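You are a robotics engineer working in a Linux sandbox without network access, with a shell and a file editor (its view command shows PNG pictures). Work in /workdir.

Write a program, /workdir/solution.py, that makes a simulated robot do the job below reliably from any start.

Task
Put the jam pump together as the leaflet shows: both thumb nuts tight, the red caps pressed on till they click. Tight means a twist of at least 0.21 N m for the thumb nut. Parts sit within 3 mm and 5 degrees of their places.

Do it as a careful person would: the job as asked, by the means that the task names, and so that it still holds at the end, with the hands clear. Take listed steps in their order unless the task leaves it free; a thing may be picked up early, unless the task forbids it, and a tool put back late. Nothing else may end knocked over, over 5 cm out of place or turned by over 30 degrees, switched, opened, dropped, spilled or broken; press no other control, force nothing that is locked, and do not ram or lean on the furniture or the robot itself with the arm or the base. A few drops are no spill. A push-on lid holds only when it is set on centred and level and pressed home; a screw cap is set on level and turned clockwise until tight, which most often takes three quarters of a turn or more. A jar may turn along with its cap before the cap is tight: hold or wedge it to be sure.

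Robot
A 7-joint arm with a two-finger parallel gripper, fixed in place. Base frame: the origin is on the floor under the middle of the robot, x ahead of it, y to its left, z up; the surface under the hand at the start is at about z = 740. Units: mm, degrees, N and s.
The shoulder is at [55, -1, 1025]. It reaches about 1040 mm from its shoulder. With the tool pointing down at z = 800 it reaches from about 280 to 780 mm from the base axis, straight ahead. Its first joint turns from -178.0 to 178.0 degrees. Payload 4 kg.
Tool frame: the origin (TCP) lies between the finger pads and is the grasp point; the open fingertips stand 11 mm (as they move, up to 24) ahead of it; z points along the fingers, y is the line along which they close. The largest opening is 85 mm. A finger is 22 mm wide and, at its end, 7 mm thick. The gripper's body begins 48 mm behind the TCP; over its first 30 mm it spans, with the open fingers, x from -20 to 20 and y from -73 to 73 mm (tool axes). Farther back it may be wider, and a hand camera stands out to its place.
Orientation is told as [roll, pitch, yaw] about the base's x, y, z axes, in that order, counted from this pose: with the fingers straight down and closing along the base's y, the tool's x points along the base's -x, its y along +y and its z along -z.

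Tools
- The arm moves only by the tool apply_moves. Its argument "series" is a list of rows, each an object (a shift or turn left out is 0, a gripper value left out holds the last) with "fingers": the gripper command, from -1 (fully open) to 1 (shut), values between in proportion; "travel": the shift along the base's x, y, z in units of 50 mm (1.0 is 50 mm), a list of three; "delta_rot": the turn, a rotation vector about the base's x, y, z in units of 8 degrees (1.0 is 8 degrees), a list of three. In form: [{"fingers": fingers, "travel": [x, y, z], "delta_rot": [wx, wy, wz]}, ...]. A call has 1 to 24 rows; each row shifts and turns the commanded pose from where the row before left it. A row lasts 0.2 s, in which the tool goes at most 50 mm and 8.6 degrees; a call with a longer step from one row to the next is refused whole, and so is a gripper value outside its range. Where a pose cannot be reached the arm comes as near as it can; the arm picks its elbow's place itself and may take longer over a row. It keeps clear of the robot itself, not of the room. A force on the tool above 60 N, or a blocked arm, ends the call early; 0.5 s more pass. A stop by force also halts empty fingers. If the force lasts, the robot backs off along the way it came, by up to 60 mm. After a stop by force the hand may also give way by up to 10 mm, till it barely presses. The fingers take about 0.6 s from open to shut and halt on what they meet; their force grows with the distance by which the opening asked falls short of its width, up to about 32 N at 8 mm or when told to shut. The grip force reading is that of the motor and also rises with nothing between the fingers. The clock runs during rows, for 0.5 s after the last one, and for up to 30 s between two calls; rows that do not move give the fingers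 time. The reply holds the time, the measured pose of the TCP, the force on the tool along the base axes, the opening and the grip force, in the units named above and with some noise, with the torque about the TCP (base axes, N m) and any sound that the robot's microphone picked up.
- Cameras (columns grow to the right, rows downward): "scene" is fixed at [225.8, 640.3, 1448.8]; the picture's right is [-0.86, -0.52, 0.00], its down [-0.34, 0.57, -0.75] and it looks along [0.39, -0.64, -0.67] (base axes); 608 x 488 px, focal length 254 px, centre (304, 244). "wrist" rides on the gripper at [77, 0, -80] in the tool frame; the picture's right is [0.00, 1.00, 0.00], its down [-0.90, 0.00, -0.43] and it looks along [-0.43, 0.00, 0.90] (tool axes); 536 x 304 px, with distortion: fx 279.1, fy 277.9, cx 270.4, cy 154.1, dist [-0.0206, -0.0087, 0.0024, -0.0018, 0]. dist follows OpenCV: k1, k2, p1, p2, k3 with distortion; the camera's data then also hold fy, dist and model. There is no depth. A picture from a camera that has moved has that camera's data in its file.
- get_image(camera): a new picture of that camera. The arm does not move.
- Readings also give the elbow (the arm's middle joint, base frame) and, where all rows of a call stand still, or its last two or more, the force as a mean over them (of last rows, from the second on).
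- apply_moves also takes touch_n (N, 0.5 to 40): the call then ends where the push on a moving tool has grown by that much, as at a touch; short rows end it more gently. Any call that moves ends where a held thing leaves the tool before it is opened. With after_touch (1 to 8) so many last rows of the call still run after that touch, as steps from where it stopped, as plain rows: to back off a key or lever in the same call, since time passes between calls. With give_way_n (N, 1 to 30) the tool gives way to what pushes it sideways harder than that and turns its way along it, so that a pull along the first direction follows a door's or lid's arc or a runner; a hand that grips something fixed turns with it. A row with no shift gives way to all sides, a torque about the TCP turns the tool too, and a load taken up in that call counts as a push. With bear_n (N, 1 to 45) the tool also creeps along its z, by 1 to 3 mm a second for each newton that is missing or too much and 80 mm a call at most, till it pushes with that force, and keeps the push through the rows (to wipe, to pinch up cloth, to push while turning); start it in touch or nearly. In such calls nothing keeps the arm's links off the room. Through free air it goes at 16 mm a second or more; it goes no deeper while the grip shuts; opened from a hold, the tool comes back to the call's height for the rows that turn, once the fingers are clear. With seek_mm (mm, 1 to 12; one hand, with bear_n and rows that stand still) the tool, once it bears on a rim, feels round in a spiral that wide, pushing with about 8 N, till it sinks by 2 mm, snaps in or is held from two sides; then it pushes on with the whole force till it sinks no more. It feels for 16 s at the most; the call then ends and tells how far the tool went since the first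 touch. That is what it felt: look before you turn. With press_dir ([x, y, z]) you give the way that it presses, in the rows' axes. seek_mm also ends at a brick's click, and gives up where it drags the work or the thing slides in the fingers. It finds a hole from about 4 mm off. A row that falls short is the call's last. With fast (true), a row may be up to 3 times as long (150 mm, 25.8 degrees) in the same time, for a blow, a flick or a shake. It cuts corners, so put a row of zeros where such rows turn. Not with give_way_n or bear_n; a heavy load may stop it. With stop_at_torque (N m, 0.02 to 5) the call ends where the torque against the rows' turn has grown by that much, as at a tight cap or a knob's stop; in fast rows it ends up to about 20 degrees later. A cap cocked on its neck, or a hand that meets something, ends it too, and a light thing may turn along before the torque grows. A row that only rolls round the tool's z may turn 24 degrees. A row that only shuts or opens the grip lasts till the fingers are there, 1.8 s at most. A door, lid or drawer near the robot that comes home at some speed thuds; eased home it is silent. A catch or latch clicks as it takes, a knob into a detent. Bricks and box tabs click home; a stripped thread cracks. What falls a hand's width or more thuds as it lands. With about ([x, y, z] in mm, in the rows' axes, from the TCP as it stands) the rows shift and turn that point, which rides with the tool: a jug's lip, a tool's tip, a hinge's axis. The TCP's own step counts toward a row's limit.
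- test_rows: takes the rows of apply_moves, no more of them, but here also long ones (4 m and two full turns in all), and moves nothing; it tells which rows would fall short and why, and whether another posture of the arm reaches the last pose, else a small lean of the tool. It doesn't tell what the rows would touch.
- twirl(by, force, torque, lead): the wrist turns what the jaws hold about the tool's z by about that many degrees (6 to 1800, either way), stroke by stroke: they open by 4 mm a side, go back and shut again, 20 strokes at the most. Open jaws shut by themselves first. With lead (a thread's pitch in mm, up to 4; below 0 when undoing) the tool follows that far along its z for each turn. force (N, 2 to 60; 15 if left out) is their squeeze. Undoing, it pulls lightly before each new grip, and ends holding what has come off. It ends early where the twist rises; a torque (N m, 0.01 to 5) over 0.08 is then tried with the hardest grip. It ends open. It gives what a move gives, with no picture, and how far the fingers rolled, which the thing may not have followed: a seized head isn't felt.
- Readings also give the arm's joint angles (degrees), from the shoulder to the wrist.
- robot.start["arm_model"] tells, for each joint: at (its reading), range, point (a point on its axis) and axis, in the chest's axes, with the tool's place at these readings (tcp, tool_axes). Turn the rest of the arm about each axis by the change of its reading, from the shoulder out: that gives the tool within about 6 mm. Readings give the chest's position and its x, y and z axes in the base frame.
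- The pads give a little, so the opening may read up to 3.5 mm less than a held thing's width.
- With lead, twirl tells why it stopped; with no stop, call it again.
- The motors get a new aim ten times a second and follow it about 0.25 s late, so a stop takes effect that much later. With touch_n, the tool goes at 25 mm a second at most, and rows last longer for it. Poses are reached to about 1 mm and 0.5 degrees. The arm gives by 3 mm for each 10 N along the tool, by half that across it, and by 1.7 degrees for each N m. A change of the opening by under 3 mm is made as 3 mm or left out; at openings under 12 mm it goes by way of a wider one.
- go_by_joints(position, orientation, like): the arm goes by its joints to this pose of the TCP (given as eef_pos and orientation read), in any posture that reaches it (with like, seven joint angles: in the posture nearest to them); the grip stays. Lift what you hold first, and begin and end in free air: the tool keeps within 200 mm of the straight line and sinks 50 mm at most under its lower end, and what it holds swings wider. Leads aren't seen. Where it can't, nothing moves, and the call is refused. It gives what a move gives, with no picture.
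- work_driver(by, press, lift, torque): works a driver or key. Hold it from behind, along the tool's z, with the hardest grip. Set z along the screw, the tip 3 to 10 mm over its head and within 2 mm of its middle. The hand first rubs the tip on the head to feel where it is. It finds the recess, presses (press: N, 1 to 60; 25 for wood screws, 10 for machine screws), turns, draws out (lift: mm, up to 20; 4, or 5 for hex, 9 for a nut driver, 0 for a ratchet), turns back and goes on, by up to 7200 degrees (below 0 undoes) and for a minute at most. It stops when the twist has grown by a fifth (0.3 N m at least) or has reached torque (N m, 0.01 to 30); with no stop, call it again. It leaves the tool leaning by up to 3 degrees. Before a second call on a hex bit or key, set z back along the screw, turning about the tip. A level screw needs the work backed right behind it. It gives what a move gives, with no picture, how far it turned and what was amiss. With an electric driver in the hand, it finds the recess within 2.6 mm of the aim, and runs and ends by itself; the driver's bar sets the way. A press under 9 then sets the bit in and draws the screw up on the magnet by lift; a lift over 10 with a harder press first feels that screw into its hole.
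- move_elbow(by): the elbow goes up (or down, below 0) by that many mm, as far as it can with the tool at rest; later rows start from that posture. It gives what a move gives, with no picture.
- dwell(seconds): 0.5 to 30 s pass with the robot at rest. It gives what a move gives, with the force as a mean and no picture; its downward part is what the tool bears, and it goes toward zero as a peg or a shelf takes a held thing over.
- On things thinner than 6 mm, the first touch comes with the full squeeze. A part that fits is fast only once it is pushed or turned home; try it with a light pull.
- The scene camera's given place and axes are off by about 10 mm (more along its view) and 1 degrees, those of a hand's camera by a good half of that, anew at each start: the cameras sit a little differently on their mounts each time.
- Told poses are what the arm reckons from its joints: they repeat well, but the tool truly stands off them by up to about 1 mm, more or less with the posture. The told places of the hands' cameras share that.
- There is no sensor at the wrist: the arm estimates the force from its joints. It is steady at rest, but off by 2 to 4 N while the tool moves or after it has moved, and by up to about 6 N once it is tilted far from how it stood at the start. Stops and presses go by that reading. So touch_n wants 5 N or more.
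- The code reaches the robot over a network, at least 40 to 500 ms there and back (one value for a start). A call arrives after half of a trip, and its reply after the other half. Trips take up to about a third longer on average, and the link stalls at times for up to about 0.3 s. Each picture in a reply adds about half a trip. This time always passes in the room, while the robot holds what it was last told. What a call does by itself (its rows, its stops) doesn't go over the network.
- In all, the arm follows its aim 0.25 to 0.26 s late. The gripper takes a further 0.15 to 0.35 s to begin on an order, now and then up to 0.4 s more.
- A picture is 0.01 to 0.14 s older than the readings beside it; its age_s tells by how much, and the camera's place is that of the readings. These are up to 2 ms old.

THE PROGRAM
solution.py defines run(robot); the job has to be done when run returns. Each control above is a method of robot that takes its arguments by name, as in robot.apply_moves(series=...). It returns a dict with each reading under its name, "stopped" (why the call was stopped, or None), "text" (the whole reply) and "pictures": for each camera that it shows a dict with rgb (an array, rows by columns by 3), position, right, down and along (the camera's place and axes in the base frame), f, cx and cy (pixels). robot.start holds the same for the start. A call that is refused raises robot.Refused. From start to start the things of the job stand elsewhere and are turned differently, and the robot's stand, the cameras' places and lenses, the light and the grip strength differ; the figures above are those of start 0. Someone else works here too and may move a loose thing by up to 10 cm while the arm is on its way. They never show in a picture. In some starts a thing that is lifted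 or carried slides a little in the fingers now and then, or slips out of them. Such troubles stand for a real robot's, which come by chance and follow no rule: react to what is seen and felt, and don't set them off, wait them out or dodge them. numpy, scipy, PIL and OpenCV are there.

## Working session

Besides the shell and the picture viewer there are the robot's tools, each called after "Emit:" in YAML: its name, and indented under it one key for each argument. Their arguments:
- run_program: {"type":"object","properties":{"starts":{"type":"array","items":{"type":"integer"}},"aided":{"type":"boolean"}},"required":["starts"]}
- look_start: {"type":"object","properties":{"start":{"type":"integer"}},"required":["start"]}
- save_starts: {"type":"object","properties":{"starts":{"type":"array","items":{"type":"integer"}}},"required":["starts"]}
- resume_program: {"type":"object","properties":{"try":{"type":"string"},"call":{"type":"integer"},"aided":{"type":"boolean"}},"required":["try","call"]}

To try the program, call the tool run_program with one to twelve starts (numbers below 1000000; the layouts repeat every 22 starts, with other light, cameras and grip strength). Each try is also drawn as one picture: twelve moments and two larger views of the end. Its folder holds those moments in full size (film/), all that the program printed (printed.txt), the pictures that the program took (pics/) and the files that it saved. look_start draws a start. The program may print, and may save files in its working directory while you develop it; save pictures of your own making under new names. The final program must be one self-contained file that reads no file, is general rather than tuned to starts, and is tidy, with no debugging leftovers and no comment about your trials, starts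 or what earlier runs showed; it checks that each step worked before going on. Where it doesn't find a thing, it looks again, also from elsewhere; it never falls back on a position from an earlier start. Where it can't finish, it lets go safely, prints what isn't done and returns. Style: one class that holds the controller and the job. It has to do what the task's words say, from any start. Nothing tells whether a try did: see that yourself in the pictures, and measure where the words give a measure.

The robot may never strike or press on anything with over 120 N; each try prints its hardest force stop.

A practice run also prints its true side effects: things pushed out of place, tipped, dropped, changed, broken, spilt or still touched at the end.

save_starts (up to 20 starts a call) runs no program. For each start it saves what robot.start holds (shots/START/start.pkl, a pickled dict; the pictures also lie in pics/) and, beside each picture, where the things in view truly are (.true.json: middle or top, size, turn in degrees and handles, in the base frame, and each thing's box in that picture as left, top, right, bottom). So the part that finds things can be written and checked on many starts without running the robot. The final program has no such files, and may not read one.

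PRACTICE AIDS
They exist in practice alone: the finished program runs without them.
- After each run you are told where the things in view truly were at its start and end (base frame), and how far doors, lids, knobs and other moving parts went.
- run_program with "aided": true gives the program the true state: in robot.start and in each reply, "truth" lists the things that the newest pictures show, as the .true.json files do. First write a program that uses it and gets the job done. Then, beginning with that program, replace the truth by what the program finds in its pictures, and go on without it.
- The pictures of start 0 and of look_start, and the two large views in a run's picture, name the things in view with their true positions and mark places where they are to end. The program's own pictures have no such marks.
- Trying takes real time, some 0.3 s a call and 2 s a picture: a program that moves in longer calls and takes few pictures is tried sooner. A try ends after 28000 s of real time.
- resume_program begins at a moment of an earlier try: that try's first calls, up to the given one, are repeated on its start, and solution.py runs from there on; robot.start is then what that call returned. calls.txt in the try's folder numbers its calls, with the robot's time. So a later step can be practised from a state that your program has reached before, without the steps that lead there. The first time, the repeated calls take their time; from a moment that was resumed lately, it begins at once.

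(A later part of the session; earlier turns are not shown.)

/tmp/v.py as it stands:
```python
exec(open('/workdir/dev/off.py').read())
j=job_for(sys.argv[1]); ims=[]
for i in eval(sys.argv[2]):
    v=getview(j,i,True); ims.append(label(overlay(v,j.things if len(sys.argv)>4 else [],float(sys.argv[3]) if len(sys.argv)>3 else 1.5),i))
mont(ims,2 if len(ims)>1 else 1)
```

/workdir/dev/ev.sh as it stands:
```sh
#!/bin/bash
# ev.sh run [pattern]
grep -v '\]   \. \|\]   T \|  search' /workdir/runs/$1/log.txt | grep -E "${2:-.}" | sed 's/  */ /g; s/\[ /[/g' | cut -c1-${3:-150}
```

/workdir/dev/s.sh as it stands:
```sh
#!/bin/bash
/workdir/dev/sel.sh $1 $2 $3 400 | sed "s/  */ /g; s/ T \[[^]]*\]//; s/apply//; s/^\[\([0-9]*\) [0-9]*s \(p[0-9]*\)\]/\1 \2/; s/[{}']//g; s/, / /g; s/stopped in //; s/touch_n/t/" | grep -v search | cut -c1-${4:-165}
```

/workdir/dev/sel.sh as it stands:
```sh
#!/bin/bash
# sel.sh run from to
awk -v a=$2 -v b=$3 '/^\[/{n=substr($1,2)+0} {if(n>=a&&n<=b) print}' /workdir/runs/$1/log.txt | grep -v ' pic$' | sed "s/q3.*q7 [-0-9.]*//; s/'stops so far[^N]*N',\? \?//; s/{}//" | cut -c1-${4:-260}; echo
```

Emit:
run_program:
  starts: [25,28,30,31,34,35,36,37,38,42,40,43]
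  aided: true

```text
start 25: the program ran to its end; ended at 272 s after 117 calls; force stops 0; side effects: none; picture: runs/019_start25/film.png
truly, at the start (base frame, mm): seat plate middle [438.0, -515.0, 759.0], turned -134.0 degrees; clamp plate middle [502.0, -575.0, 759.0], turned -134.0 degrees; yoke bar middle [-8.0, -611.0, 746.0], turned 127.0 degrees; check valve middle [622.0, -152.0, 754.0], turned 124.0 degrees; cylinder middle [678.0, -415.0, 775.0], turned -75.0 degrees; piston middle [665.0, -298.0, 802.0], turned -135.0 degrees; check valve middle [278.0, -451.0, 751.0], turned 114.0 degrees; cylinder middle [382.0, -302.0, 758.0], turned -126.0 degrees; piston middle [623.0, -340.0, 802.0], turned -135.0 degrees; check valve middle [702.0, -266.0, 754.0], turned 126.0 degrees; cylinder middle [540.0, -289.0, 781.0], turned 62.0 degrees; piston middle [580.0, -383.0, 802.0], turned -135.0 degrees; rod cap middle [420.0, -253.0, 748.0], turned -150.0 degrees; rod cap middle [326.0, -773.0, 748.0], turned -91.0 degrees; rod cap middle [86.0, -371.0, 748.0], turned 42.0 degrees; thumb nut middle [162.0, -614.0, 756.0], turned 135.0 degrees
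truly, at the end (base frame, mm): seat plate middle [371.0, -443.0, 791.0], turned -135.0 degrees; clamp plate middle [502.0, -575.0, 759.0], turned -134.0 degrees; yoke bar middle [-8.0, -611.0, 746.0], turned 127.0 degrees; check valve middle [372.0, -442.0, 784.0], turned 83.0 degrees; cylinder middle [678.0, -415.0, 775.0], turned -75.0 degrees; piston middle [665.0, -298.0, 802.0], turned -135.0 degrees; check valve middle [407.0, -407.0, 784.0], turned -48.0 degrees; cylinder middle [382.0, -302.0, 758.0], turned -126.0 degrees; piston middle [623.0, -340.0, 802.0], turned -135.0 degrees; check valve middle [336.0, -477.0, 784.0], turned 78.0 degrees; cylinder middle [540.0, -289.0, 781.0], turned 62.0 degrees; piston middle [580.0, -383.0, 802.0], turned -135.0 degrees; rod cap middle [420.0, -253.0, 748.0], turned -150.0 degrees; rod cap middle [326.0, -773.0, 748.0], turned -91.0 degrees; rod cap middle [86.0, -371.0, 748.0], turned 42.0 degrees; thumb nut middle [162.0, -614.0, 756.0], turned 135.0 degrees
cylinder: a place cannot be looked at
cylinder: a place cannot be looked at
cylinder: a place cannot be looked at
cylinder: a place cannot be looked at
cylinder: a place cannot be looked at
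cylinder: a place cannot be looked at
cylinder: a place cannot be looked at
cylinder: a place cannot be looked at
cylinder: a place cannot be looked at
cylinder: a place cannot be looked at
cylinder: a place cannot be looked at
cylinder: a place cannot be looked at
Stopped: a cylinder could not be fitted. Not done: cylinder, cylinder, cylinder, piston, piston, piston, clamp plate, thumb nut, thumb nut, yoke bar, rod cap, rod cap, rod cap.
real 537 cpu 73 pics 39 {'go_by_joints': 8, 'apply_moves': 232, 'get_image': 50} 13:20:36

start 28: the program ran to its end; ended at 1359 s after 793 calls; force stops 0; side effects: none; picture: runs/019_start28/film.png
truly, at the start (base frame, mm): seat plate middle [557.0, -387.0, 759.0], turned -136.0 degrees; clamp plate middle [618.0, -450.0, 759.0], turned -136.0 degrees; yoke bar middle [193.0, -587.0, 746.0], turned -37.0 degrees; check valve middle [576.0, -1.0, 754.0], turned -84.0 degrees; cylinder middle [885.0, -119.0, 775.0], turned 16.0 degrees; piston middle [807.0, -156.0, 802.0], turned -135.0 degrees; check valve middle [538.0, -49.0, 754.0], turned 60.0 degrees; cylinder middle [659.0, 74.0, 775.0], turned -144.0 degrees; piston middle [764.0, -199.0, 802.0], turned -135.0 degrees; check valve middle [323.0, -230.0, 754.0], turned 113.0 degrees; cylinder middle [749.0, 17.0, 775.0], turned 106.0 degrees; piston middle [722.0, -241.0, 802.0], turned -135.0 degrees; rod cap middle [361.0, -338.0, 748.0], turned 145.0 degrees; rod cap middle [475.0, -647.0, 748.0], turned -49.0 degrees; rod cap middle [266.0, -383.0, 748.0], turned -157.0 degrees; thumb nut middle [336.0, -528.0, 756.0], turned 177.0 degrees
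truly, at the end (base frame, mm): seat plate middle [512.0, -301.0, 791.0], turned -135.0 degrees; clamp plate middle [512.0, -300.0, 861.0], turned -135.0 degrees; yoke bar middle [513.0, -301.0, 896.0], turned 45.0 degrees; cylinder middle [477.0, -337.0, 821.0], turned -88.0 degrees; cylinder middle [547.0, -267.0, 821.0], turned -173.0 degrees; cylinder middle [512.0, -301.0, 821.0], turned 76.0 degrees; rod cap middle [547.0, -266.0, 911.0], turned 161.0 degrees; rod cap middle [477.0, -336.0, 911.0], turned -34.0 degrees; rod cap middle [513.0, -301.0, 911.0], turned -127.0 degrees; thumb nut middle [443.0, -370.0, 876.0], turned 151.0 degrees; thumb nut middle [582.0, -231.0, 876.0], turned 39.0 degrees; plate rest middle [588.0, -419.0, 747.0], turned -136.0 degrees; parts board middle [369.0, -504.0, 743.0], turned -132.0 degrees; leaflet middle [759.0, -547.0, 873.0], turned -135.0 degrees; peg board middle [718.0, -152.0, 752.0], turned -135.0 degrees
piston: the part is not seen in its place
The jam pump is together, the nuts are tight and the caps have clicked.
real 1867 cpu 114 pics 153 {'go_by_joints': 22, 'apply_moves': 1422, 'get_image': 143} 13:21:04

start 30: the program ran to its end; ended at 1686 s after 906 calls; force stops 0; side effects: none; picture: runs/019_start30/film.png
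truly, at the start (base frame, mm): seat plate middle [618.0, -351.0, 759.0], turned -90.0 degrees; clamp plate middle [706.0, -352.0, 759.0], turned -90.0 degrees; yoke bar middle [679.0, -589.0, 751.0], turned -26.0 degrees; check valve middle [720.0, -198.0, 754.0], turned 36.0 degrees; cylinder middle [366.0, -78.0, 775.0], turned -45.0 degrees; piston middle [631.0, -40.0, 802.0], turned -90.0 degrees; check valve middle [722.0, -55.0, 754.0], turned 46.0 degrees; cylinder middle [375.0, -362.0, 775.0], turned -115.0 degrees; piston middle [631.0, -100.0, 802.0], turned -90.0 degrees; check valve middle [552.0, -218.0, 760.0], turned 130.0 degrees; cylinder middle [358.0, -274.0, 775.0], turned 164.0 degrees; piston middle [631.0, -160.0, 802.0], turned -90.0 degrees; rod cap middle [433.0, -292.0, 748.0], turned -96.0 degrees; rod cap middle [396.0, -456.0, 748.0], turned -19.0 degrees; rod cap middle [332.0, -478.0, 748.0], turned -28.0 degrees; thumb nut middle [336.0, -562.0, 750.0], turned -58.0 degrees
truly, at the end (base frame, mm): seat plate middle [525.0, -349.0, 791.0], turned -90.0 degrees; clamp plate middle [525.0, -350.0, 861.0], turned -90.0 degrees; yoke bar middle [525.0, -351.0, 896.0], turned -90.0 degrees; rod cap middle [525.0, -300.0, 911.0], turned -95.0 degrees; rod cap middle [525.0, -351.0, 911.0], turned -6.0 degrees; rod cap middle [526.0, -400.0, 911.0], turned -8.0 degrees; thumb nut middle [525.0, -252.0, 876.0], turned -50.0 degrees; thumb nut middle [525.0, -448.0, 876.0], turned 130.0 degrees; plate rest middle [662.0, -352.0, 747.0], turned -90.0 degrees; parts board middle [567.0, -597.0, 743.0], turned -89.0 degrees; leaflet middle [864.0, -378.0, 873.0], turned -88.0 degrees; peg board middle [565.0, -100.0, 752.0], turned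 -90.0 degrees
cylinder: the part is no longer where it was
cylinder: the part slipped out of the fingers
thumb nut: the part slipped out of the fingers
yoke bar: the part slipped out of the fingers
The jam pump is together, the nuts are tight and the caps have clicked.
real 2217 cpu 131 pics 178 {'go_by_joints': 11, 'apply_moves': 1694, 'get_image': 204} 13:21:04

start 31: the program ran to its end; ended at 849 s after 363 calls; force stops 0; side effects: none; picture: runs/019_start31/film.png
truly, at the start (base frame, mm): seat plate middle [631.0, 132.0, 759.0], turned -94.0 degrees; clamp plate middle [719.0, 125.0, 759.0], turned -94.0 degrees; yoke bar middle [705.0, -70.0, 750.0], turned 140.0 degrees; check valve middle [383.0, 265.0, 754.0], turned -134.0 degrees; cylinder middle [719.0, 311.0, 775.0], turned -70.0 degrees; piston middle [617.0, 452.0, 802.0], turned -93.0 degrees; check valve middle [436.0, 127.0, 754.0], turned 110.0 degrees; cylinder middle [729.0, 463.0, 775.0], turned 96.0 degrees; piston middle [614.0, 392.0, 802.0], turned -93.0 degrees; check valve middle [480.0, 398.0, 763.0], turned -70.0 degrees; cylinder middle [391.0, 324.0, 775.0], turned -59.0 degrees; piston middle [611.0, 332.0, 802.0], turned -93.0 degrees; rod cap middle [609.0, -98.0, 754.0], turned -21.0 degrees; rod cap middle [393.0, 163.0, 748.0], turned -78.0 degrees; rod cap middle [510.0, -1.0, 748.0], turned -130.0 degrees; thumb nut middle [390.0, -53.0, 750.0], turned 72.0 degrees
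truly, at the end (base frame, mm): seat plate middle [524.0, 149.0, 791.0], turned -90.0 degrees; clamp plate middle [719.0, 125.0, 759.0], turned -94.0 degrees; yoke bar middle [705.0, -70.0, 750.0], turned 140.0 degrees; cylinder middle [525.0, 149.0, 821.0], turned -55.0 degrees; piston middle [522.0, 98.0, 854.0], turned -120.0 degrees; cylinder middle [523.0, 98.0, 821.0], turned 135.0 degrees; piston middle [525.0, 149.0, 854.0], turned -108.0 degrees; cylinder middle [525.0, 200.0, 821.0], turned -74.0 degrees; piston middle [525.0, 201.0, 854.0], turned -104.0 degrees; rod cap middle [609.0, -98.0, 754.0], turned -21.0 degrees; rod cap middle [393.0, 163.0, 748.0], turned -78.0 degrees; rod cap middle [510.0, -1.0, 748.0], turned -130.0 degrees; thumb nut middle [390.0, -53.0, 750.0], turned 72.0 degrees; thumb nut middle [438.0, 61.0, 750.0], turned 25.0 degrees; plate rest middle [675.0, 129.0, 747.0], turned -94.0 degrees; parts board middle [565.0, -100.0, 743.0], turned -90.0 degrees
piston: the part is not seen in its place
Stopped: no piston can be found. Not done: piston, clamp plate, thumb nut, thumb nut, yoke bar, rod cap, rod cap, rod cap.
real 1389 cpu 280 pics 117 {'go_by_joints': 8, 'apply_moves': 773, 'get_image': 147} 13:21:40

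start 34: the program ran to its end; ended at 1132 s after 643 calls; force stops 0; side effects: none; picture: runs/019_start34/film.png
truly, at the start (base frame, mm): seat plate middle [618.0, 119.0, 759.0], turned -90.0 degrees; clamp plate middle [706.0, 119.0, 759.0], turned -90.0 degrees; yoke bar middle [467.0, -107.0, 752.0], turned -48.0 degrees; check valve middle [586.0, 386.0, 760.0], turned -157.0 degrees; cylinder middle [486.0, 466.0, 775.0], turned -59.0 degrees; piston middle [631.0, 410.0, 802.0], turned -90.0 degrees; check valve middle [691.0, 305.0, 754.0], turned 120.0 degrees; cylinder middle [364.0, 196.0, 775.0], turned 40.0 degrees; piston middle [631.0, 350.0, 802.0], turned -90.0 degrees; check valve middle [543.0, 330.0, 760.0], turned 89.0 degrees; cylinder middle [383.0, 296.0, 775.0], turned -133.0 degrees; piston middle [631.0, 290.0, 802.0], turned -90.0 degrees; rod cap middle [372.0, 62.0, 748.0], turned -37.0 degrees; rod cap middle [401.0, -265.0, 748.0], turned 143.0 degrees; rod cap middle [489.0, -207.0, 754.0], turned 39.0 degrees; thumb nut middle [753.0, -121.0, 750.0], turned -34.0 degrees
truly, at the end (base frame, mm): seat plate middle [524.0, 100.0, 791.0], turned -90.0 degrees; clamp plate middle [525.0, 100.0, 861.0], turned -90.0 degrees; yoke bar middle [525.0, 101.0, 896.0], turned -90.0 degrees; cylinder middle [525.0, 51.0, 821.0], turned -89.0 degrees; cylinder middle [525.0, 150.0, 821.0], turned 25.0 degrees; cylinder middle [524.0, 100.0, 821.0], turned -163.0 degrees; rod cap middle [525.0, 150.0, 911.0], turned -37.0 degrees; rod cap middle [525.0, 51.0, 911.0], turned -172.0 degrees; rod cap middle [525.0, 100.0, 912.0], turned 84.0 degrees; thumb nut middle [525.0, 2.0, 876.0], turned -47.0 degrees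; thumb nut middle [525.0, 198.0, 876.0], turned -177.0 degrees; plate rest middle [662.0, 119.0, 747.0], turned -90.0 degrees; parts board middle [553.0, -163.0, 743.0], turned -99.0 degrees; leaflet middle [866.0, 182.0, 873.0], turned -90.0 degrees; peg board middle [565.0, 350.0, 752.0], turned -90.0 degrees
The jam pump is together, the nuts are tight and the caps have clicked.
real 1578 cpu 109 pics 137 {'go_by_joints': 23, 'apply_moves': 1133, 'get_image': 141} 13:21:32

start 35: the program ran to its end; ended at 1444 s after 893 calls; force stops 0; side effects: none; picture: runs/019_start35/film.png
truly, at the start (base frame, mm): seat plate middle [626.0, 150.0, 759.0], turned -90.0 degrees; clamp plate middle [714.0, 150.0, 759.0], turned -90.0 degrees; yoke bar middle [751.0, -160.0, 749.0], turned -20.0 degrees; check valve middle [516.0, 533.0, 754.0], turned 82.0 degrees; cylinder middle [412.0, 468.0, 781.0], turned 126.0 degrees; piston middle [549.0, 469.0, 802.0], turned -89.0 degrees; check valve middle [699.0, 346.0, 754.0], turned 27.0 degrees; cylinder middle [348.0, 115.0, 775.0], turned 165.0 degrees; piston middle [550.0, 409.0, 802.0], turned -89.0 degrees; check valve middle [571.0, 259.0, 754.0], turned -25.0 degrees; cylinder middle [422.0, 205.0, 775.0], turned -16.0 degrees; piston middle [551.0, 349.0, 802.0], turned -89.0 degrees; rod cap middle [674.0, -37.0, 754.0], turned 137.0 degrees; rod cap middle [394.0, -105.0, 748.0], turned 104.0 degrees; rod cap middle [543.0, -227.0, 748.0], turned 167.0 degrees; thumb nut middle [410.0, 60.0, 750.0], turned -157.0 degrees
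truly, at the end (base frame, mm): seat plate middle [525.0, 150.0, 791.0], turned -90.0 degrees; clamp plate middle [525.0, 150.0, 861.0], turned -90.0 degrees; yoke bar middle [525.0, 150.0, 896.0], turned 90.0 degrees; cylinder middle [525.0, 101.0, 821.0], turned 80.0 degrees; cylinder middle [525.0, 150.0, 821.0], turned 166.0 degrees; cylinder middle [526.0, 200.0, 821.0], turned -16.0 degrees; rod cap middle [525.0, 151.0, 912.0], turned 152.0 degrees; rod cap middle [526.0, 200.0, 911.0], turned 149.0 degrees; rod cap middle [525.0, 100.0, 911.0], turned -150.0 degrees; thumb nut middle [525.0, 248.0, 876.0], turned 164.0 degrees; thumb nut middle [525.0, 52.0, 876.0], turned -134.0 degrees; plate rest middle [670.0, 150.0, 747.0], turned -90.0 degrees; parts board middle [607.0, -102.0, 743.0], turned -95.0 degrees; leaflet middle [863.0, 191.0, 873.0], turned -89.0 degrees; peg board middle [484.0, 407.0, 752.0], turned -89.0 degrees
cylinder: the part is no longer where it was
cylinder: the arm stopped on its way: out of reach
The jam pump is together, the nuts are tight and the caps have clicked.
real 2033 cpu 113 pics 157 {'go_by_joints': 24, 'apply_moves': 1600, 'get_image': 150} 13:20:33

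start 36: the program ran to its end; ended at 649 s after 337 calls; force stops 0; side effects: none; picture: runs/019_start36/film.png
truly, at the start (base frame, mm): seat plate middle [120.0, -632.0, 759.0], turned 177.0 degrees; clamp plate middle [116.0, -720.0, 759.0], turned 177.0 degrees; yoke bar middle [-243.0, -516.0, 746.0], turned -126.0 degrees; check valve middle [366.0, -402.0, 754.0], turned 138.0 degrees; cylinder middle [423.0, -539.0, 781.0], turned 96.0 degrees; piston middle [460.0, -631.0, 802.0], turned -180.0 degrees; check valve middle [506.0, -370.0, 754.0], turned 106.0 degrees; cylinder middle [297.0, -726.0, 775.0], turned 87.0 degrees; piston middle [400.0, -631.0, 802.0], turned -180.0 degrees; check valve middle [534.0, -571.0, 754.0], turned 77.0 degrees; cylinder middle [422.0, -706.0, 775.0], turned -173.0 degrees; piston middle [340.0, -631.0, 802.0], turned -180.0 degrees; rod cap middle [213.0, -444.0, 748.0], turned -52.0 degrees; rod cap middle [-26.0, -492.0, 754.0], turned 50.0 degrees; rod cap middle [-196.0, -680.0, 748.0], turned -161.0 degrees; thumb nut middle [112.0, -328.0, 750.0], turned 29.0 degrees
truly, at the end (base frame, mm): seat plate middle [151.0, -525.0, 791.0], turned -180.0 degrees; clamp plate middle [151.0, -525.0, 871.0], turned -180.0 degrees; yoke bar middle [-243.0, -516.0, 746.0], turned -126.0 degrees; cylinder middle [151.0, -525.0, 821.0], turned 112.0 degrees; piston middle [100.0, -526.0, 854.0], turned 150.0 degrees; cylinder middle [201.0, -525.0, 821.0], turned 105.0 degrees; piston middle [151.0, -525.0, 854.0], turned 165.0 degrees; cylinder middle [100.0, -526.0, 821.0], turned -158.0 degrees; piston middle [200.0, -525.0, 854.0], turned 164.0 degrees; rod cap middle [213.0, -444.0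, 748.0], turned -52.0 degrees; rod cap middle [-26.0, -492.0, 754.0], turned 50.0 degrees; rod cap middle [-196.0, -680.0, 748.0], turned -161.0 degrees; thumb nut middle [112.0, -328.0, 750.0], turned 29.0 degrees; thumb nut middle [176.0, -382.0, 750.0], turned 25.0 degrees; parts board middle [-100.0, -565.0, 743.0], turned 180.0 degrees; plate rest middle [118.0, -676.0, 747.0], turned 177.0 degrees
clamp plate: the part is not seen in its place
Stopped: no clamp plate can be found. Not done: clamp plate, thumb nut, thumb nut, yoke bar, rod cap, rod cap, rod cap.
real 1520 cpu 665 pics 115 {'go_by_joints': 8, 'apply_moves': 544, 'get_image': 116} 13:21:39

start 37: the program ran to its end; ended at 1184 s after 698 calls; force stops 0; side effects: none; picture: runs/019_start37/film.png
truly, at the start (base frame, mm): seat plate middle [441.0, -513.0, 759.0], turned -139.0 degrees; clamp plate middle [499.0, -579.0, 759.0], turned -139.0 degrees; yoke bar middle [322.0, -732.0, 751.0], turned -169.0 degrees; check valve middle [720.0, -242.0, 754.0], turned 108.0 degrees; cylinder middle [654.0, -200.0, 757.0], turned 136.0 degrees; piston middle [666.0, -311.0, 802.0], turned -134.0 degrees; check valve middle [292.0, -226.0, 754.0], turned -164.0 degrees; cylinder middle [535.0, -352.0, 781.0], turned 45.0 degrees; piston middle [624.0, -354.0, 802.0], turned -134.0 degrees; check valve middle [690.0, -414.0, 754.0], turned -134.0 degrees; cylinder middle [599.0, -127.0, 775.0], turned 91.0 degrees; piston middle [582.0, -398.0, 802.0], turned -134.0 degrees; rod cap middle [79.0, -589.0, 748.0], turned -47.0 degrees; rod cap middle [346.0, -631.0, 748.0], turned -75.0 degrees; rod cap middle [314.0, -321.0, 748.0], turned -168.0 degrees; thumb nut middle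 [305.0, -405.0, 750.0], turned -39.0 degrees
truly, at the end (base frame, mm): seat plate middle [371.0, -442.0, 791.0], turned -135.0 degrees; clamp plate middle [371.0, -442.0, 861.0], turned -135.0 degrees; yoke bar middle [372.0, -442.0, 896.0], turned -135.0 degrees; cylinder middle [336.0, -476.0, 821.0], turned 120.0 degrees; cylinder middle [407.0, -406.0, 821.0], turned 46.0 degrees; cylinder middle [372.0, -441.0, 821.0], turned 45.0 degrees; rod cap middle [336.0, -477.0, 911.0], turned -17.0 degrees; rod cap middle [372.0, -442.0, 911.0], turned -60.0 degrees; rod cap middle [407.0, -406.0, 911.0], turned -168.0 degrees; thumb nut middle [441.0, -373.0, 876.0], turned -33.0 degrees; thumb nut middle [302.0, -511.0, 876.0], turned -33.0 degrees; plate rest middle [470.0, -546.0, 747.0], turned -139.0 degrees; parts board middle [223.0, -681.0, 743.0], turned -123.0 degrees; leaflet middle [618.0, -689.0, 873.0], turned -135.0 degrees; peg board middle [576.0, -309.0, 752.0], turned -134.0 degrees
check valve: the part slipped out of the fingers
cylinder: the part slipped out of the fingers
The jam pump is together, the nuts are tight and the caps have clicked.
real 1658 cpu 137 pics 160 {'go_by_joints': 26, 'apply_moves': 1149, 'get_image': 151} 13:21:03

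start 38: the program ran to its end; ended at 1255 s after 756 calls; force stops 0; side effects: none; picture: runs/019_start38/film.png
truly, at the start (base frame, mm): seat plate middle [622.0, 53.0, 759.0], turned -92.0 degrees; clamp plate middle [710.0, 50.0, 759.0], turned -92.0 degrees; yoke bar middle [733.0, -164.0, 746.0], turned -95.0 degrees; check valve middle [717.0, 360.0, 754.0], turned -61.0 degrees; cylinder middle [369.0, 18.0, 775.0], turned 3.0 degrees; piston middle [612.0, 363.0, 802.0], turned -89.0 degrees; check valve middle [679.0, 261.0, 754.0], turned 106.0 degrees; cylinder middle [554.0, 438.0, 775.0], turned -83.0 degrees; piston middle [613.0, 303.0, 802.0], turned -89.0 degrees; check valve middle [416.0, 81.0, 754.0], turned 71.0 degrees; cylinder middle [404.0, 415.0, 775.0], turned 48.0 degrees; piston middle [614.0, 243.0, 802.0], turned -89.0 degrees; rod cap middle [415.0, -108.0, 748.0], turned -174.0 degrees; rod cap middle [517.0, -172.0, 754.0], turned 148.0 degrees; rod cap middle [586.0, -350.0, 748.0], turned 25.0 degrees; thumb nut middle [399.0, -62.0, 750.0], turned 27.0 degrees
truly, at the end (base frame, mm): seat plate middle [524.0, 50.0, 791.0], turned -90.0 degrees; clamp plate middle [525.0, 49.0, 861.0], turned -90.0 degrees; yoke bar middle [525.0, 50.0, 896.0], turned -90.0 degrees; cylinder middle [525.0, 99.0, 821.0], turned 17.0 degrees; cylinder middle [524.0, 1.0, 821.0], turned 135.0 degrees; cylinder middle [524.0, 50.0, 821.0], turned 33.0 degrees; rod cap middle [525.0, 99.0, 911.0], turned -144.0 degrees; rod cap middle [524.0, 50.0, 911.0], turned -180.0 degrees; rod cap middle [524.0, 0.0, 911.0], turned 55.0 degrees; thumb nut middle [525.0, 148.0, 876.0], turned 5.0 degrees; thumb nut middle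 [525.0, -48.0, 876.0], turned -97.0 degrees; plate rest middle [667.0, 52.0, 747.0], turned -92.0 degrees; parts board middle [565.0, -200.0, 743.0], turned -90.0 degrees; leaflet middle [874.0, 50.0, 873.0], turned -90.0 degrees; peg board middle [547.0, 301.0, 752.0], turned -89.0 degrees
cylinder: the part slipped out of the fingers
The jam pump is together, the nuts are tight and the caps have clicked.
real 1805 cpu 116 pics 149 {'go_by_joints': 28, 'apply_moves': 1362, 'get_image': 139} 13:20:35

start 42: the program ran to its end; ended at 1052 s after 614 calls; force stops 0; side effects: none; picture: runs/019_start42/film.png
truly, at the start (base frame, mm): seat plate middle [549.0, -407.0, 759.0], turned -135.0 degrees; clamp plate middle [611.0, -470.0, 759.0], turned -135.0 degrees; yoke bar middle [193.0, -613.0, 746.0], turned 102.0 degrees; check valve middle [635.0, -14.0, 754.0], turned 33.0 degrees; cylinder middle [498.0, -75.0, 775.0], turned -147.0 degrees; piston middle [771.0, -192.0, 802.0], turned -135.0 degrees; check valve middle [561.0, -165.0, 751.0], turned -123.0 degrees; cylinder middle [780.0, -85.0, 775.0], turned -110.0 degrees; piston middle [729.0, -234.0, 802.0], turned -135.0 degrees; check valve middle [738.0, -382.0, 754.0], turned -21.0 degrees; cylinder middle [773.0, -330.0, 775.0], turned 164.0 degrees; piston middle [687.0, -277.0, 802.0], turned -135.0 degrees; rod cap middle [458.0, -219.0, 748.0], turned 171.0 degrees; rod cap middle [428.0, -578.0, 754.0], turned -6.0 degrees; rod cap middle [308.0, -365.0, 748.0], turned 44.0 degrees; thumb nut middle [264.0, -332.0, 750.0], turned 8.0 degrees
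truly, at the end (base frame, mm): seat plate middle [477.0, -336.0, 791.0], turned -135.0 degrees; clamp plate middle [477.0, -336.0, 861.0], turned -135.0 degrees; yoke bar middle [478.0, -336.0, 896.0], turned -135.0 degrees; cylinder middle [513.0, -301.0, 821.0], turned -177.0 degrees; cylinder middle [441.0, -371.0, 821.0], turned -138.0 degrees; cylinder middle [477.0, -336.0, 821.0], turned 179.0 degrees; rod cap middle [478.0, -337.0, 912.0], turned 155.0 degrees; rod cap middle [441.0, -371.0, 911.0], turned 9.0 degrees; rod cap middle [513.0, -301.0, 911.0], turned 59.0 degrees; thumb nut middle [547.0, -267.0, 876.0], turned 9.0 degrees; thumb nut middle [408.0, -405.0, 876.0], turned -25.0 degrees; plate rest middle [580.0, -438.0, 747.0], turned -135.0 degrees; parts board middle [384.0, -591.0, 743.0], turned -144.0 degrees; leaflet middle [727.0, -576.0, 873.0], turned -135.0 degrees; peg board middle [682.0, -188.0, 752.0], turned -135.0 degrees
The jam pump is together, the nuts are tight and the caps have clicked.
real 1579 cpu 111 pics 135 {'go_by_joints': 18, 'apply_moves': 1147, 'get_image': 135} 13:20:36

start 40: the program ran to its end; ended at 1426 s after 673 calls; force stops 0; side effects: none; picture: runs/019_start40/film.png
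truly, at the start (base frame, mm): seat plate middle [626.0, 0.0, 759.0], turned -90.0 degrees; clamp plate middle [714.0, 0.0, 759.0], turned -90.0 degrees; yoke bar middle [686.0, -204.0, 752.0], turned 137.0 degrees; check valve middle [526.0, 398.0, 754.0], turned -119.0 degrees; cylinder middle [589.0, 171.0, 764.0], turned -17.0 degrees; piston middle [631.0, 310.0, 802.0], turned -90.0 degrees; check valve middle [578.0, 374.0, 754.0], turned -107.0 degrees; cylinder middle [387.0, 268.0, 775.0], turned 141.0 degrees; piston middle [631.0, 250.0, 802.0], turned -90.0 degrees; check valve middle [714.0, 315.0, 754.0], turned -13.0 degrees; cylinder middle [426.0, 123.0, 757.0], turned 86.0 degrees; piston middle [633.0, 191.0, 802.0], turned -87.0 degrees; rod cap middle [463.0, -314.0, 748.0], turned 158.0 degrees; rod cap middle [375.0, -51.0, 748.0], turned 43.0 degrees; rod cap middle [616.0, -391.0, 748.0], turned -175.0 degrees; thumb nut middle [493.0, -201.0, 753.0], turned 31.0 degrees
truly, at the end (base frame, mm): seat plate middle [526.0, 0.0, 791.0], turned -90.0 degrees; clamp plate middle [525.0, 0.0, 861.0], turned -90.0 degrees; yoke bar middle [526.0, 0.0, 896.0], turned 91.0 degrees; cylinder middle [526.0, 0.0, 821.0], turned 143.0 degrees; cylinder middle [526.0, -50.0, 821.0], turned 96.0 degrees; cylinder middle [525.0, 50.0, 821.0], turned -120.0 degrees; rod cap middle [525.0, 1.0, 911.0], turned -70.0 degrees; rod cap middle [525.0, 50.0, 912.0], turned 59.0 degrees; rod cap middle [526.0, -51.0, 912.0], turned -146.0 degrees; thumb nut middle [525.0, 98.0, 876.0], turned 121.0 degrees; thumb nut middle [525.0, -98.0, 876.0], turned -162.0 degrees; plate rest middle [670.0, 0.0, 747.0], turned -90.0 degrees; parts board middle [597.0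, -269.0, 743.0], turned -80.0 degrees; leaflet middle [866.0, -66.0, 873.0], turned -89.0 degrees; peg board middle [565.0, 250.0, 752.0], turned -90.0 degrees
The jam pump is together, the nuts are tight and the caps have clicked.
real 1856 cpu 135 pics 143 {'go_by_joints': 26, 'apply_moves': 1331, 'get_image': 172} 13:21:01

start 43: the program ran to its end; ended at 1212 s after 649 calls; force stops 0; side effects: none; picture: runs/019_start43/film.png
truly, at the start (base frame, mm): seat plate middle [681.0, 11.0, 759.0], turned -93.0 degrees; clamp plate middle [769.0, 7.0, 759.0], turned -93.0 degrees; yoke bar middle [758.0, -290.0, 750.0], turned -145.0 degrees; check valve middle [634.0, 135.0, 751.0], turned 93.0 degrees; cylinder middle [352.0, 194.0, 775.0], turned -137.0 degrees; piston middle [681.0, 310.0, 802.0], turned -90.0 degrees; check valve middle [753.0, 172.0, 754.0], turned -102.0 degrees; cylinder middle [799.0, 370.0, 775.0], turned 24.0 degrees; piston middle [681.0, 250.0, 802.0], turned -90.0 degrees; check valve middle [773.0, 296.0, 754.0], turned 57.0 degrees; cylinder middle [578.0, 185.0, 781.0], turned -123.0 degrees; piston middle [681.0, 190.0, 802.0], turned -90.0 degrees; rod cap middle [672.0, -215.0, 754.0], turned 111.0 degrees; rod cap middle [451.0, -384.0, 748.0], turned -137.0 degrees; rod cap middle [493.0, -359.0, 748.0], turned -163.0 degrees; thumb nut middle [443.0, -254.0, 750.0], turned 34.0 degrees
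truly, at the end (base frame, mm): seat plate middle [576.0, 0.0, 791.0], turned -90.0 degrees; clamp plate middle [575.0, 1.0, 861.0], turned -90.0 degrees; yoke bar middle [576.0, 0.0, 896.0], turned -90.0 degrees; cylinder middle [576.0, 0.0, 821.0], turned 178.0 degrees; cylinder middle [576.0, -50.0, 821.0], turned 66.0 degrees; cylinder middle [576.0, 50.0, 821.0], turned -137.0 degrees; rod cap middle [576.0, 50.0, 912.0], turned 142.0 degrees; rod cap middle [575.0, -50.0, 911.0], turned -92.0 degrees; rod cap middle [576.0, 0.0, 911.0], turned -114.0 degrees; thumb nut middle [575.0, 98.0, 876.0], turned 42.0 degrees; thumb nut middle [575.0, -98.0, 876.0], turned -111.0 degrees; plate rest middle [725.0, 9.0, 747.0], turned -93.0 degrees; parts board middle [629.0, -250.0, 743.0], turned -90.0 degrees; leaflet middle [924.0, 0.0, 873.0], turned -90.0 degrees; peg board middle [615.0, 250.0, 752.0], turned -90.0 degrees
thumb nut: the part is no longer where it was
The jam pump is together, the nuts are tight and the caps have clicked.
real 1645 cpu 121 pics 150 {'go_by_joints': 24, 'apply_moves': 1159, 'get_image': 157} 13:21:33
```

```bash
cd /workdir; cp -r src /tmp/src_019; echo "== 25"; grep "  T " runs/019_start25/log.txt | grep -E "cyl|leaf|rack|body"| cut -c1-100; dev/ev.sh 019_start25 "." 150 | grep -v "TROUBLE\|ATTEMPT cyl" | tail -3; echo "== 31";  dev/ev.sh 019_start31 "CHECK (cyl|pis)|INSPECT False|TROUB|WIG|LEFT e" 150 | tail -22; echo "== 36";  dev/ev.sh 019_start36 "." 150 | tail -19
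```

```text
== 25
[27 82s p11]   T body [ 371.23 -442.08  809.86] ax0.0 h-135.0 q0.56L
[27 82s p11]   T rack [ 576.51 -293.39  751.86] ax0.0 h-135.0 q2.26L
[27 82s p11]   T leaflet [ 551.72 -622.36  739.86] ax64.0 h-135.0 q0.00L
[27 82s p11]   T cylinde [ 540.62 -288.04  780.36] ax0.0 h-0.0 q0.62L
[27 82s p11]   T cylinde [ 678.13 -414.46  774.36] ax0.0 h-0.0 q0.57L
[27 82s p11]   T cylinde [ 381.92 -301.44  757.61] ax90.0 h143.5 q0.33L
[103 248s p36] GRIP 0 d [-0.36 0.03 0. ] rot [-0. -0. 0.] q [0.08] ERR [-0.23 0.02 -0.29] tilt 1 yaw 126.0
[106 255s p37] GRIP 3 d [0.03 -0.05 0.44] rot [-0. 0. 0.] q [0.02] ERR [0.32 -0.19 -0.53] tilt 1 yaw 81.0
[116 269s p39] CHECK check v [336.15 -477.21 783.71] ax0.0 h-135.0 q0.38L [-0.35 0. 0. ] ERR [0.15 -0.21 -0.29] tilt 0 yaw 78.0
== 31
[246 506s p77] WIGGLE 1.9 at 75.0 sank 0.2
[248 513s p77] WIGGLE 2.4 at 74.9 sank 0.3
[249 514s p77] LEFT ease 16.6
[256 530s p78] WIGGLE 1.4 at 73.1 sank -0.2
[258 538s p78] WIGGLE 1.9 at 73.1 sank 0.2
[260 545s p78] WIGGLE 2.4 at 72.9 sank 0.3
[261 546s p78] LEFT ease 14.3
[268 562s p79] WIGGLE 1.4 at 72.5 sank 0.1
[270 570s p79] WIGGLE 1.9 at 72.3 sank 0.2
[272 577s p79] WIGGLE 2.4 at 72.1 sank 0.3
[273 578s p79] LEFT ease 13.6
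[282 596s p80] WIGGLE 1.4 at 70.6 sank 0.1
[284 604s p80] WIGGLE 1.9 at 70.6 sank 0.1
[286 611s p80] WIGGLE 2.4 at 70.5 sank 0.2
[287 612s p80] LEFT ease 10.8
[292 618s p82] CHECK piston [523.81 98.8 854.01] ax0.0 h-90.0 q-0.00L [1.46 -1.02 0. ] ERR [1.81 0.8 0.01] tilt 0 yaw -120.0
[292 618s p82] TROUBLE the part is not seen in its place
[296 625s p84] INSPECT False piston [523.81 98.8 854.01] ax0.0 h-90.0 q-0.00L ERR [1.81 0.8 0.01] tilt 0 yaw -120.0
[304 648s p88] INSPECT False piston [522.33 98.9 854.01] ax0.0 h-90.1 q-0.00L ERR [0.33 0.9 0.01] tilt 0 yaw -120.0
[314 699s p93] INSPECT False piston [521.78 98.49 853.71] ax0.0 h-0.0 q0.05L ERR [-0.22 0.49 -0.29] tilt 0 yaw -120.0
[328 755s p100] INSPECT False piston [535.32 68.83 915.85] ax20.4 h-70.1 q0.08f ERR [13.32 -29.17 61.85] tilt 0 yaw -120.0
[362 842s p117] INSPECT False piston [522.99 98.9 853.71] ax0.0 h0.0 q0.03L ERR [0.99 0.9 -0.29] tilt 0 yaw -120.0
== 36
[240 402s p76] GRIP 0 d [-0.7 -0. -0.12] rot [0. 0. -0.] q [0.16] ERR [-1.29 0.86 -0.78] tilt 1 yaw 180.0
[243 408s p77] GRIP 3 d [0.44 0.01 0.03] rot [-0. 0.31 -0. ] q [0.19] ERR [-0.81 1.1 -0.24] tilt 0 yaw 151.0
[252 419s p79] CHECK piston [100.15 -525.02 855.56] ax0.2 h-179.9 q0.16L [-0.08 1.48 1.35] ERR [0.15 0.98 1.56] tilt 0 yaw 150.0
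[252 419s p79] ATTEMPT clamp plate
[256 426s p81] INSPECT True clamp p [115.12 -718.93 758.96] ax0.0 h-2.6 q0.45L ERR [-0.88 1.07 -0.04] tilt 0 yaw 177.0
[256 426s p81] PLAN clamp plate 0s cost 1.9 grip [-0. 0. 18.24] pitch 0 drop 1 span 48 q [-86. 77. -0. 21. -0. 83. 83.]
[258 434s p82] SEEN [0.5 -0.5 0. ] ERR [-0.88 1.07 -0.04] tilt 0 yaw 177.0
[262 439s p83] GRIP 0 d [0.17 -0.18 0. ] rot [0. 0. 0.] q [0.1] ERR [-0.67 0.55 -0.04] tilt 0 yaw 177.0
[265 444s p84] GRIP 3 d [0.26 0.22 -0.83] rot [-0.26 0.14 0. ] q [0.17] ERR [-0.98 0.84 0.79] tilt 0 yaw -180.0
[268 453s p84] WIGGLE 1.4 at 126.4 sank 0.0
[270 460s p84] WIGGLE 1.9 at 126.2 sank -0.1
[272 466s p84] WIGGLE 2.4 at 126.4 sank 0.2
[273 467s p84] LEFT ease 9.2
[278 474s p86] CHECK clamp p [150.21 -523.53 860.96] ax0.0 h-179.9 q0.29L [0. 0. 0.] ERR [-0.79 1.47 -10.04] tilt 0 yaw -180.0
[278 474s p86] TROUBLE the part is not seen in its place
[278 474s p86] ATTEMPT clamp plate
[282 479s p88] INSPECT False clamp p [150.21 -523.53 860.96] ax0.0 h-179.9 q0.29L ERR [-0.79 1.47 -10.04] tilt 0 yaw -180.0
[302 569s p98] INSPECT False clamp p [-143.67 -462.12 769.96] ax90.0 h0.1 q0.01L ERR [-294.67 62.88 -101.04] tilt 0 yaw -180.0
[306 580s p100] INSPECT False clamp p [-181.44 -579.64 766.51] ax97.1 h89.3 q0.01f ERR [-332.44 -54.64 -104.49] tilt 0 yaw -180.0
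```

```bash
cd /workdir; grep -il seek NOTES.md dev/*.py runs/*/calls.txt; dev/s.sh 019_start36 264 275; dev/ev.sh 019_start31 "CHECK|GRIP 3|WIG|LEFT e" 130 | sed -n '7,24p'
```

```text
dev/j_mech.py
dev/j_nut.py
264 p83 .  11 [151.1 -523.2 944.5] [-0.1 -0.2 -179.7] F [ 2.3 -0.3 -0.6] gap 47.9 25.6 
265 p84 GRIP 3 d [ 0.26 0.22 -0.83] rot [-0.26 0.14 0. ] q [0.17] ERR [-0.98 0.84 0.79] tilt 0 yaw -180.0
266 p84 .  1 [150.4 -523.7 932.9] [-0.3 -0.2 -179.7] F [ 1.3 0.9 -3.4] gap 47.9 26.2 
267 p84 .  12 t: 7.0 [150.1 -523.7 884.2] [-0.2 -0.2 -179.8] F [ 0.7 -1.2 -0.6] gap 47.9 25.7 row 12: "TOUCH"
268 p84 .  24 [150.1 -523.7 884.2] [-0.4 -0.2 -179.9] F [-1.6 -0.3 4. ] gap 47.9 26.1 
268 p84 WIGGLE 1.4 at 126.4 sank 0.0
269 p84 .  2 t: 7.0 [150.1 -523.7 884.2] [-0.5 -0.2 -180.0] F [ 0.5 -0.8 0.3] gap 47.9 25.5 row 2: "TOUCH"
270 p84 .  24 [150.1 -524.7 884.3] [-0.1 -0.3 179.9] F [ 0.5 -2.3 2.2] gap 47.9 25.3 
270 p84 WIGGLE 1.9 at 126.2 sank -0.1
271 p84 .  2 t: 7.0 [150.1 -523.7 884.4] [-0.4 -0.3 -180.0] F [ 1.4 0.8 -0.9] gap 47.9 26.1 row 2: "TOUCH"
272 p84 .  24 [150.2 -524.5 884.2] [-0.2 -0.2 179.9] F [-0.6 -1.5 1.8] gap 47.9 25.8 
272 p84 WIGGLE 2.4 at 126.4 sank 0.2
273 p84 .  2 t: 7.0 [149.9 -523.9 884.1] [-0.1 -0.2 179.8] F [ 1.2 0.9 -2.9] gap 47.9 25.7 row 2: "TOUCH"
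273 p84 LEFT ease 9.2
274 p84 .  1 [151.1 -524.4 884.2] [-0.5 -0.3 -179.9] F [ 0.5 0.5 -0.96] gap 57.8 0.1 
275 p84 .  2 [151.5 -523.7 924.2] [-0.4 -0.2 -179.9] F [1.5 1.9 1. ] gap 57.8 0.1 

[105 233s p35] GRIP 3 d [-0.02 -0.02 0.16] rot [-0. -0. -0.] q [0.06] ERR [0.9 0.05 -0.2 ] tilt 3 yaw -85.0
[113 245s p37] CHECK check v [524.45 99.84 783.61] ax0.0 h-90.0 q0.33L [0.42 -0.38 0. ] ERR [0.45 -0.16 -0.39] tilt 0 yaw -88.0
[129 274s p42] GRIP 3 d [-0.47 -0.01 -0.3 ] rot [-0. -0.55 -0. ] q [0.36] ERR [-0.2 0.06 -1.33] tilt 0 yaw -74.0
[139 288s p44] CHECK cylinde [524.84 200.44 820.26] ax0.0 h-90.0 q0.46L [-0.18 0.07 0. ] ERR [-0.16 0.44 -0.74] tilt 0 yaw -74.0
[153 316s p49] GRIP 3 d [-0.12 -0.01 -0.38] rot [-0. -0.32 -0. ] q [0.33] ERR [0.12 0.72 -0.59] tilt 0 yaw -55.0
[160 326s p51] CHECK cylinde [525.08 149.32 820.26] ax0.0 h-90.0 q0.34L [0.94 0.29 0. ] ERR [0.08 0.32 -0.74] tilt 0 yaw -55.0
[173 354s p56] GRIP 3 d [0.08 -0.02 -0.63] rot [0. -0.17 -0. ] q [0.15] ERR [0.26 0.8 0.58] tilt 0 yaw 140.0
[181 367s p58] CHECK cylinde [524.33 99.06 820.26] ax0.0 h-90.0 q0.41L [1.2 -0.5 0. ] ERR [-0.67 0.06 -0.74] tilt 0 yaw 141.0
[194 395s p63] GRIP 3 d [0.49 -0.03 0.87] rot [0. 0.36 0. ] q [0.19] ERR [0.32 -0.47 -1.56] tilt 0 yaw -105.0
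[204 412s p65] CHECK piston [524.6 201.1 854.73] ax0.2 h-90.0 q0.11L [-1. 0.01 0.72] ERR [-0.4 0.1 0.73] tilt 0 yaw -104.0
[217 441s p70] GRIP 3 d [0.62 -0.02 0.57] rot [-0. 0.41 0. ] q [0.1] ERR [-0.39 -0.56 -1.76] tilt 0 yaw -108.0
[224 454s p72] CHECK piston [525.33 149.23 854.01] ax0.0 h-90.0 q0.04L [1.03 0.54 0. ] ERR [0.33 0.23 0.01] tilt 0 yaw -108.0
[238 485s p77] GRIP 3 d [5.01 0.07 2.14] rot [-0. 3.82 0. ] q [0.19] ERR [1.36 0.69 16.18] tilt 0 yaw -120.0
[244 499s p77] WIGGLE 1.4 at 75.1 sank 0.1
[246 506s p77] WIGGLE 1.9 at 75.0 sank 0.2
[248 513s p77] WIGGLE 2.4 at 74.9 sank 0.3
[249 514s p77] LEFT ease 16.6
[252 518s p78] GRIP 3 d [4.46 -0.13 2.43] rot [-0. 3.34 -0. ] q [0.21] ERR [1.65 0.89 15.17] tilt 0 yaw -120.0
```

```bash
cd /workdir; python3 /tmp/v.py 019_start31 "[76,80,82,83]" 1.5 o
```

```text
(no output)
```

View /tmp/a.png

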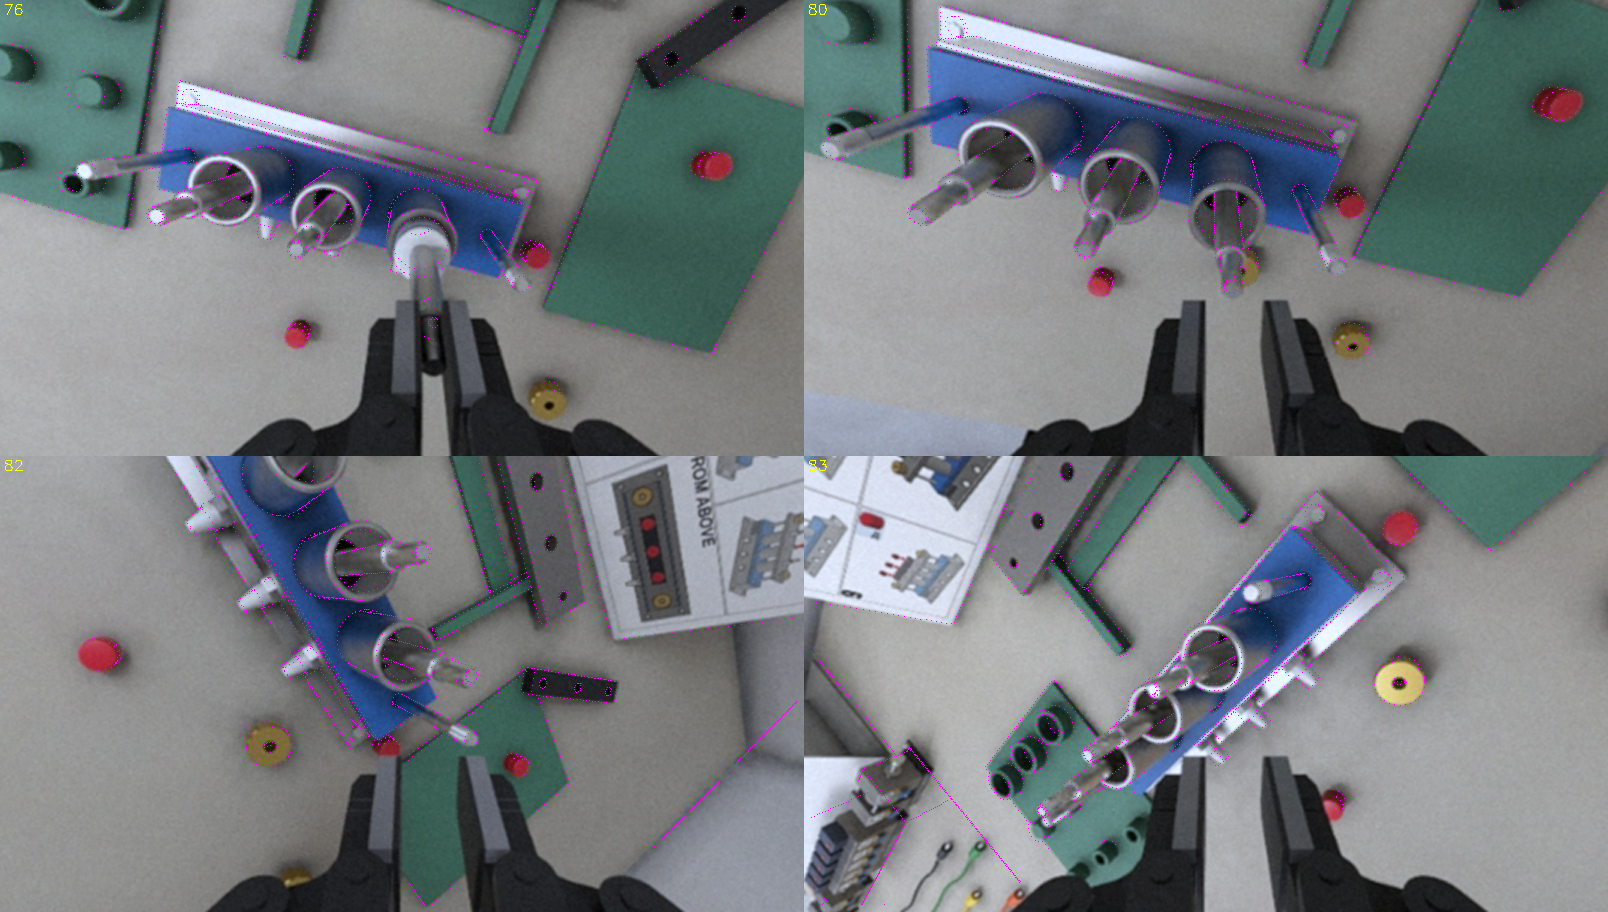

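```bash
cd /workdir; diff -rq src /tmp/src_019; dev/s.sh 019_start31 228 243; grep -n -B2 -A6 seek dev/j_mech.py | head -50
```

```text
228 p74 INSPECT True piston [616.57 452.33 802.01] ax0.0 h-0.0 q0.37L ERR [0.57 0.33 0.01] tilt 0 yaw -93.0
228 p74 PLAN piston 1s cost 1.0 grip [-14.76 0. 96.01] pitch 10 drop 1 span 11 q [39. 59. 0. 48. -1. 63. 7.]
229 p74 .  9 [609.2 444.8 882.0] [0.1 10.2 -134.6] F [-0.1 0.7 0.1] gap 31.1 0.0 
230 p75 SEEN [-0.5 -1. 0. ] ERR [0.57 0.33 0.01] tilt 0 yaw -93.0
231 p75 .  1 [608.8 444.8 882.9] [0.1 10.3 -134.5] F [-0.7 -0.2 0.9] gap 30.7 0.1 
232 p75 .  5 t: 8.0 [614.5 449.6 843.2] [0.1 10.3 -134.5] F [0.4 0.5 1.1] gap 30.7 0.1 
233 p75 .  1 [614.5 449.6 843.3] [0.1 10.3 -134.5] F [0.4 0.59 1.22] gap 30.7 0.1 
234 p75 .  1 [614.5 449.5 843.3] [0.1 10.3 -134.5] F [0.44 0.54 1.21] gap 11.8 31.0 
235 p76 GRIP 0 d [ 0.43 -0.37 0.08] rot [ 0. -0. -0.] q [0.18] ERR [-0.74 -0.27 -0.99] tilt 0 yaw -93.0
236 p76 .  5 t: 18 [614.2 449.3 868.3] [0.1 10.3 -134.5] F [ 0.1 1. -1. ] gap 7.8 30.9 
237 p76 .  17 [521.1 98.3 967.8] [0.1 10.5 -164.4] F [0.3 1.6 0.5] gap 7.8 31.1 
238 p77 GRIP 3 d [5.01 0.07 2.14] rot [-0. 3.82 0. ] q [0.19] ERR [ 1.36 0.69 16.18] tilt 0 yaw -120.0
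239 p77 .  1 [523.0 97.6 959.6] [-0.1 6.9 -164.9] F [ 0.6 -0.7 1.5] gap 7.8 30.9 
240 p77 .  1 [523.0 97.6 959.6] [0.0 6.9 -164.9] F [ 0.5 -0.7 1.6] gap 7.8 30.8 
241 p77 .  1 [522.6 98.4 958.6] [0.0 7.0 -164.9] F [0.3 0.7 2.9] gap 7.8 30.8 
242 p77 .  1 [523.3 97.7 958.6] [0.0 6.6 -164.9] F [0.5 1.5 1.3] gap 7.8 30.5 
243 p77 .  13 t: 7.0 [523.2 97.8 914.1] [0.1 6.3 -164.9] F [0.7 1.1 1.9] gap 7.8 30.9 row 12: "TOUCH"

26-        left=s.tool[2,3]-T[2,3]; s.log('INSERT',th.kind,ok,'left',round(left,1))
27-        if left>short+3:
28:            s.follow([],rest=3,bear_n=12,seek_mm=3); s.log(s.reply['text'][-400:])
29-            left=s.tool[2,3]-T[2,3]; s.log('SEEK left',round(left,1))
30-            if left>short+2:
31-                s.move(shifted(s.aim,-Z*(left-short+3)),mm=10,touch_n=push); left=s.tool[2,3]-T[2,3]; s.log('AGAIN left',round(left,1))
32-        s.look()
33-        th.T=goal
34-    def release(s,extra=12,up=50):
```

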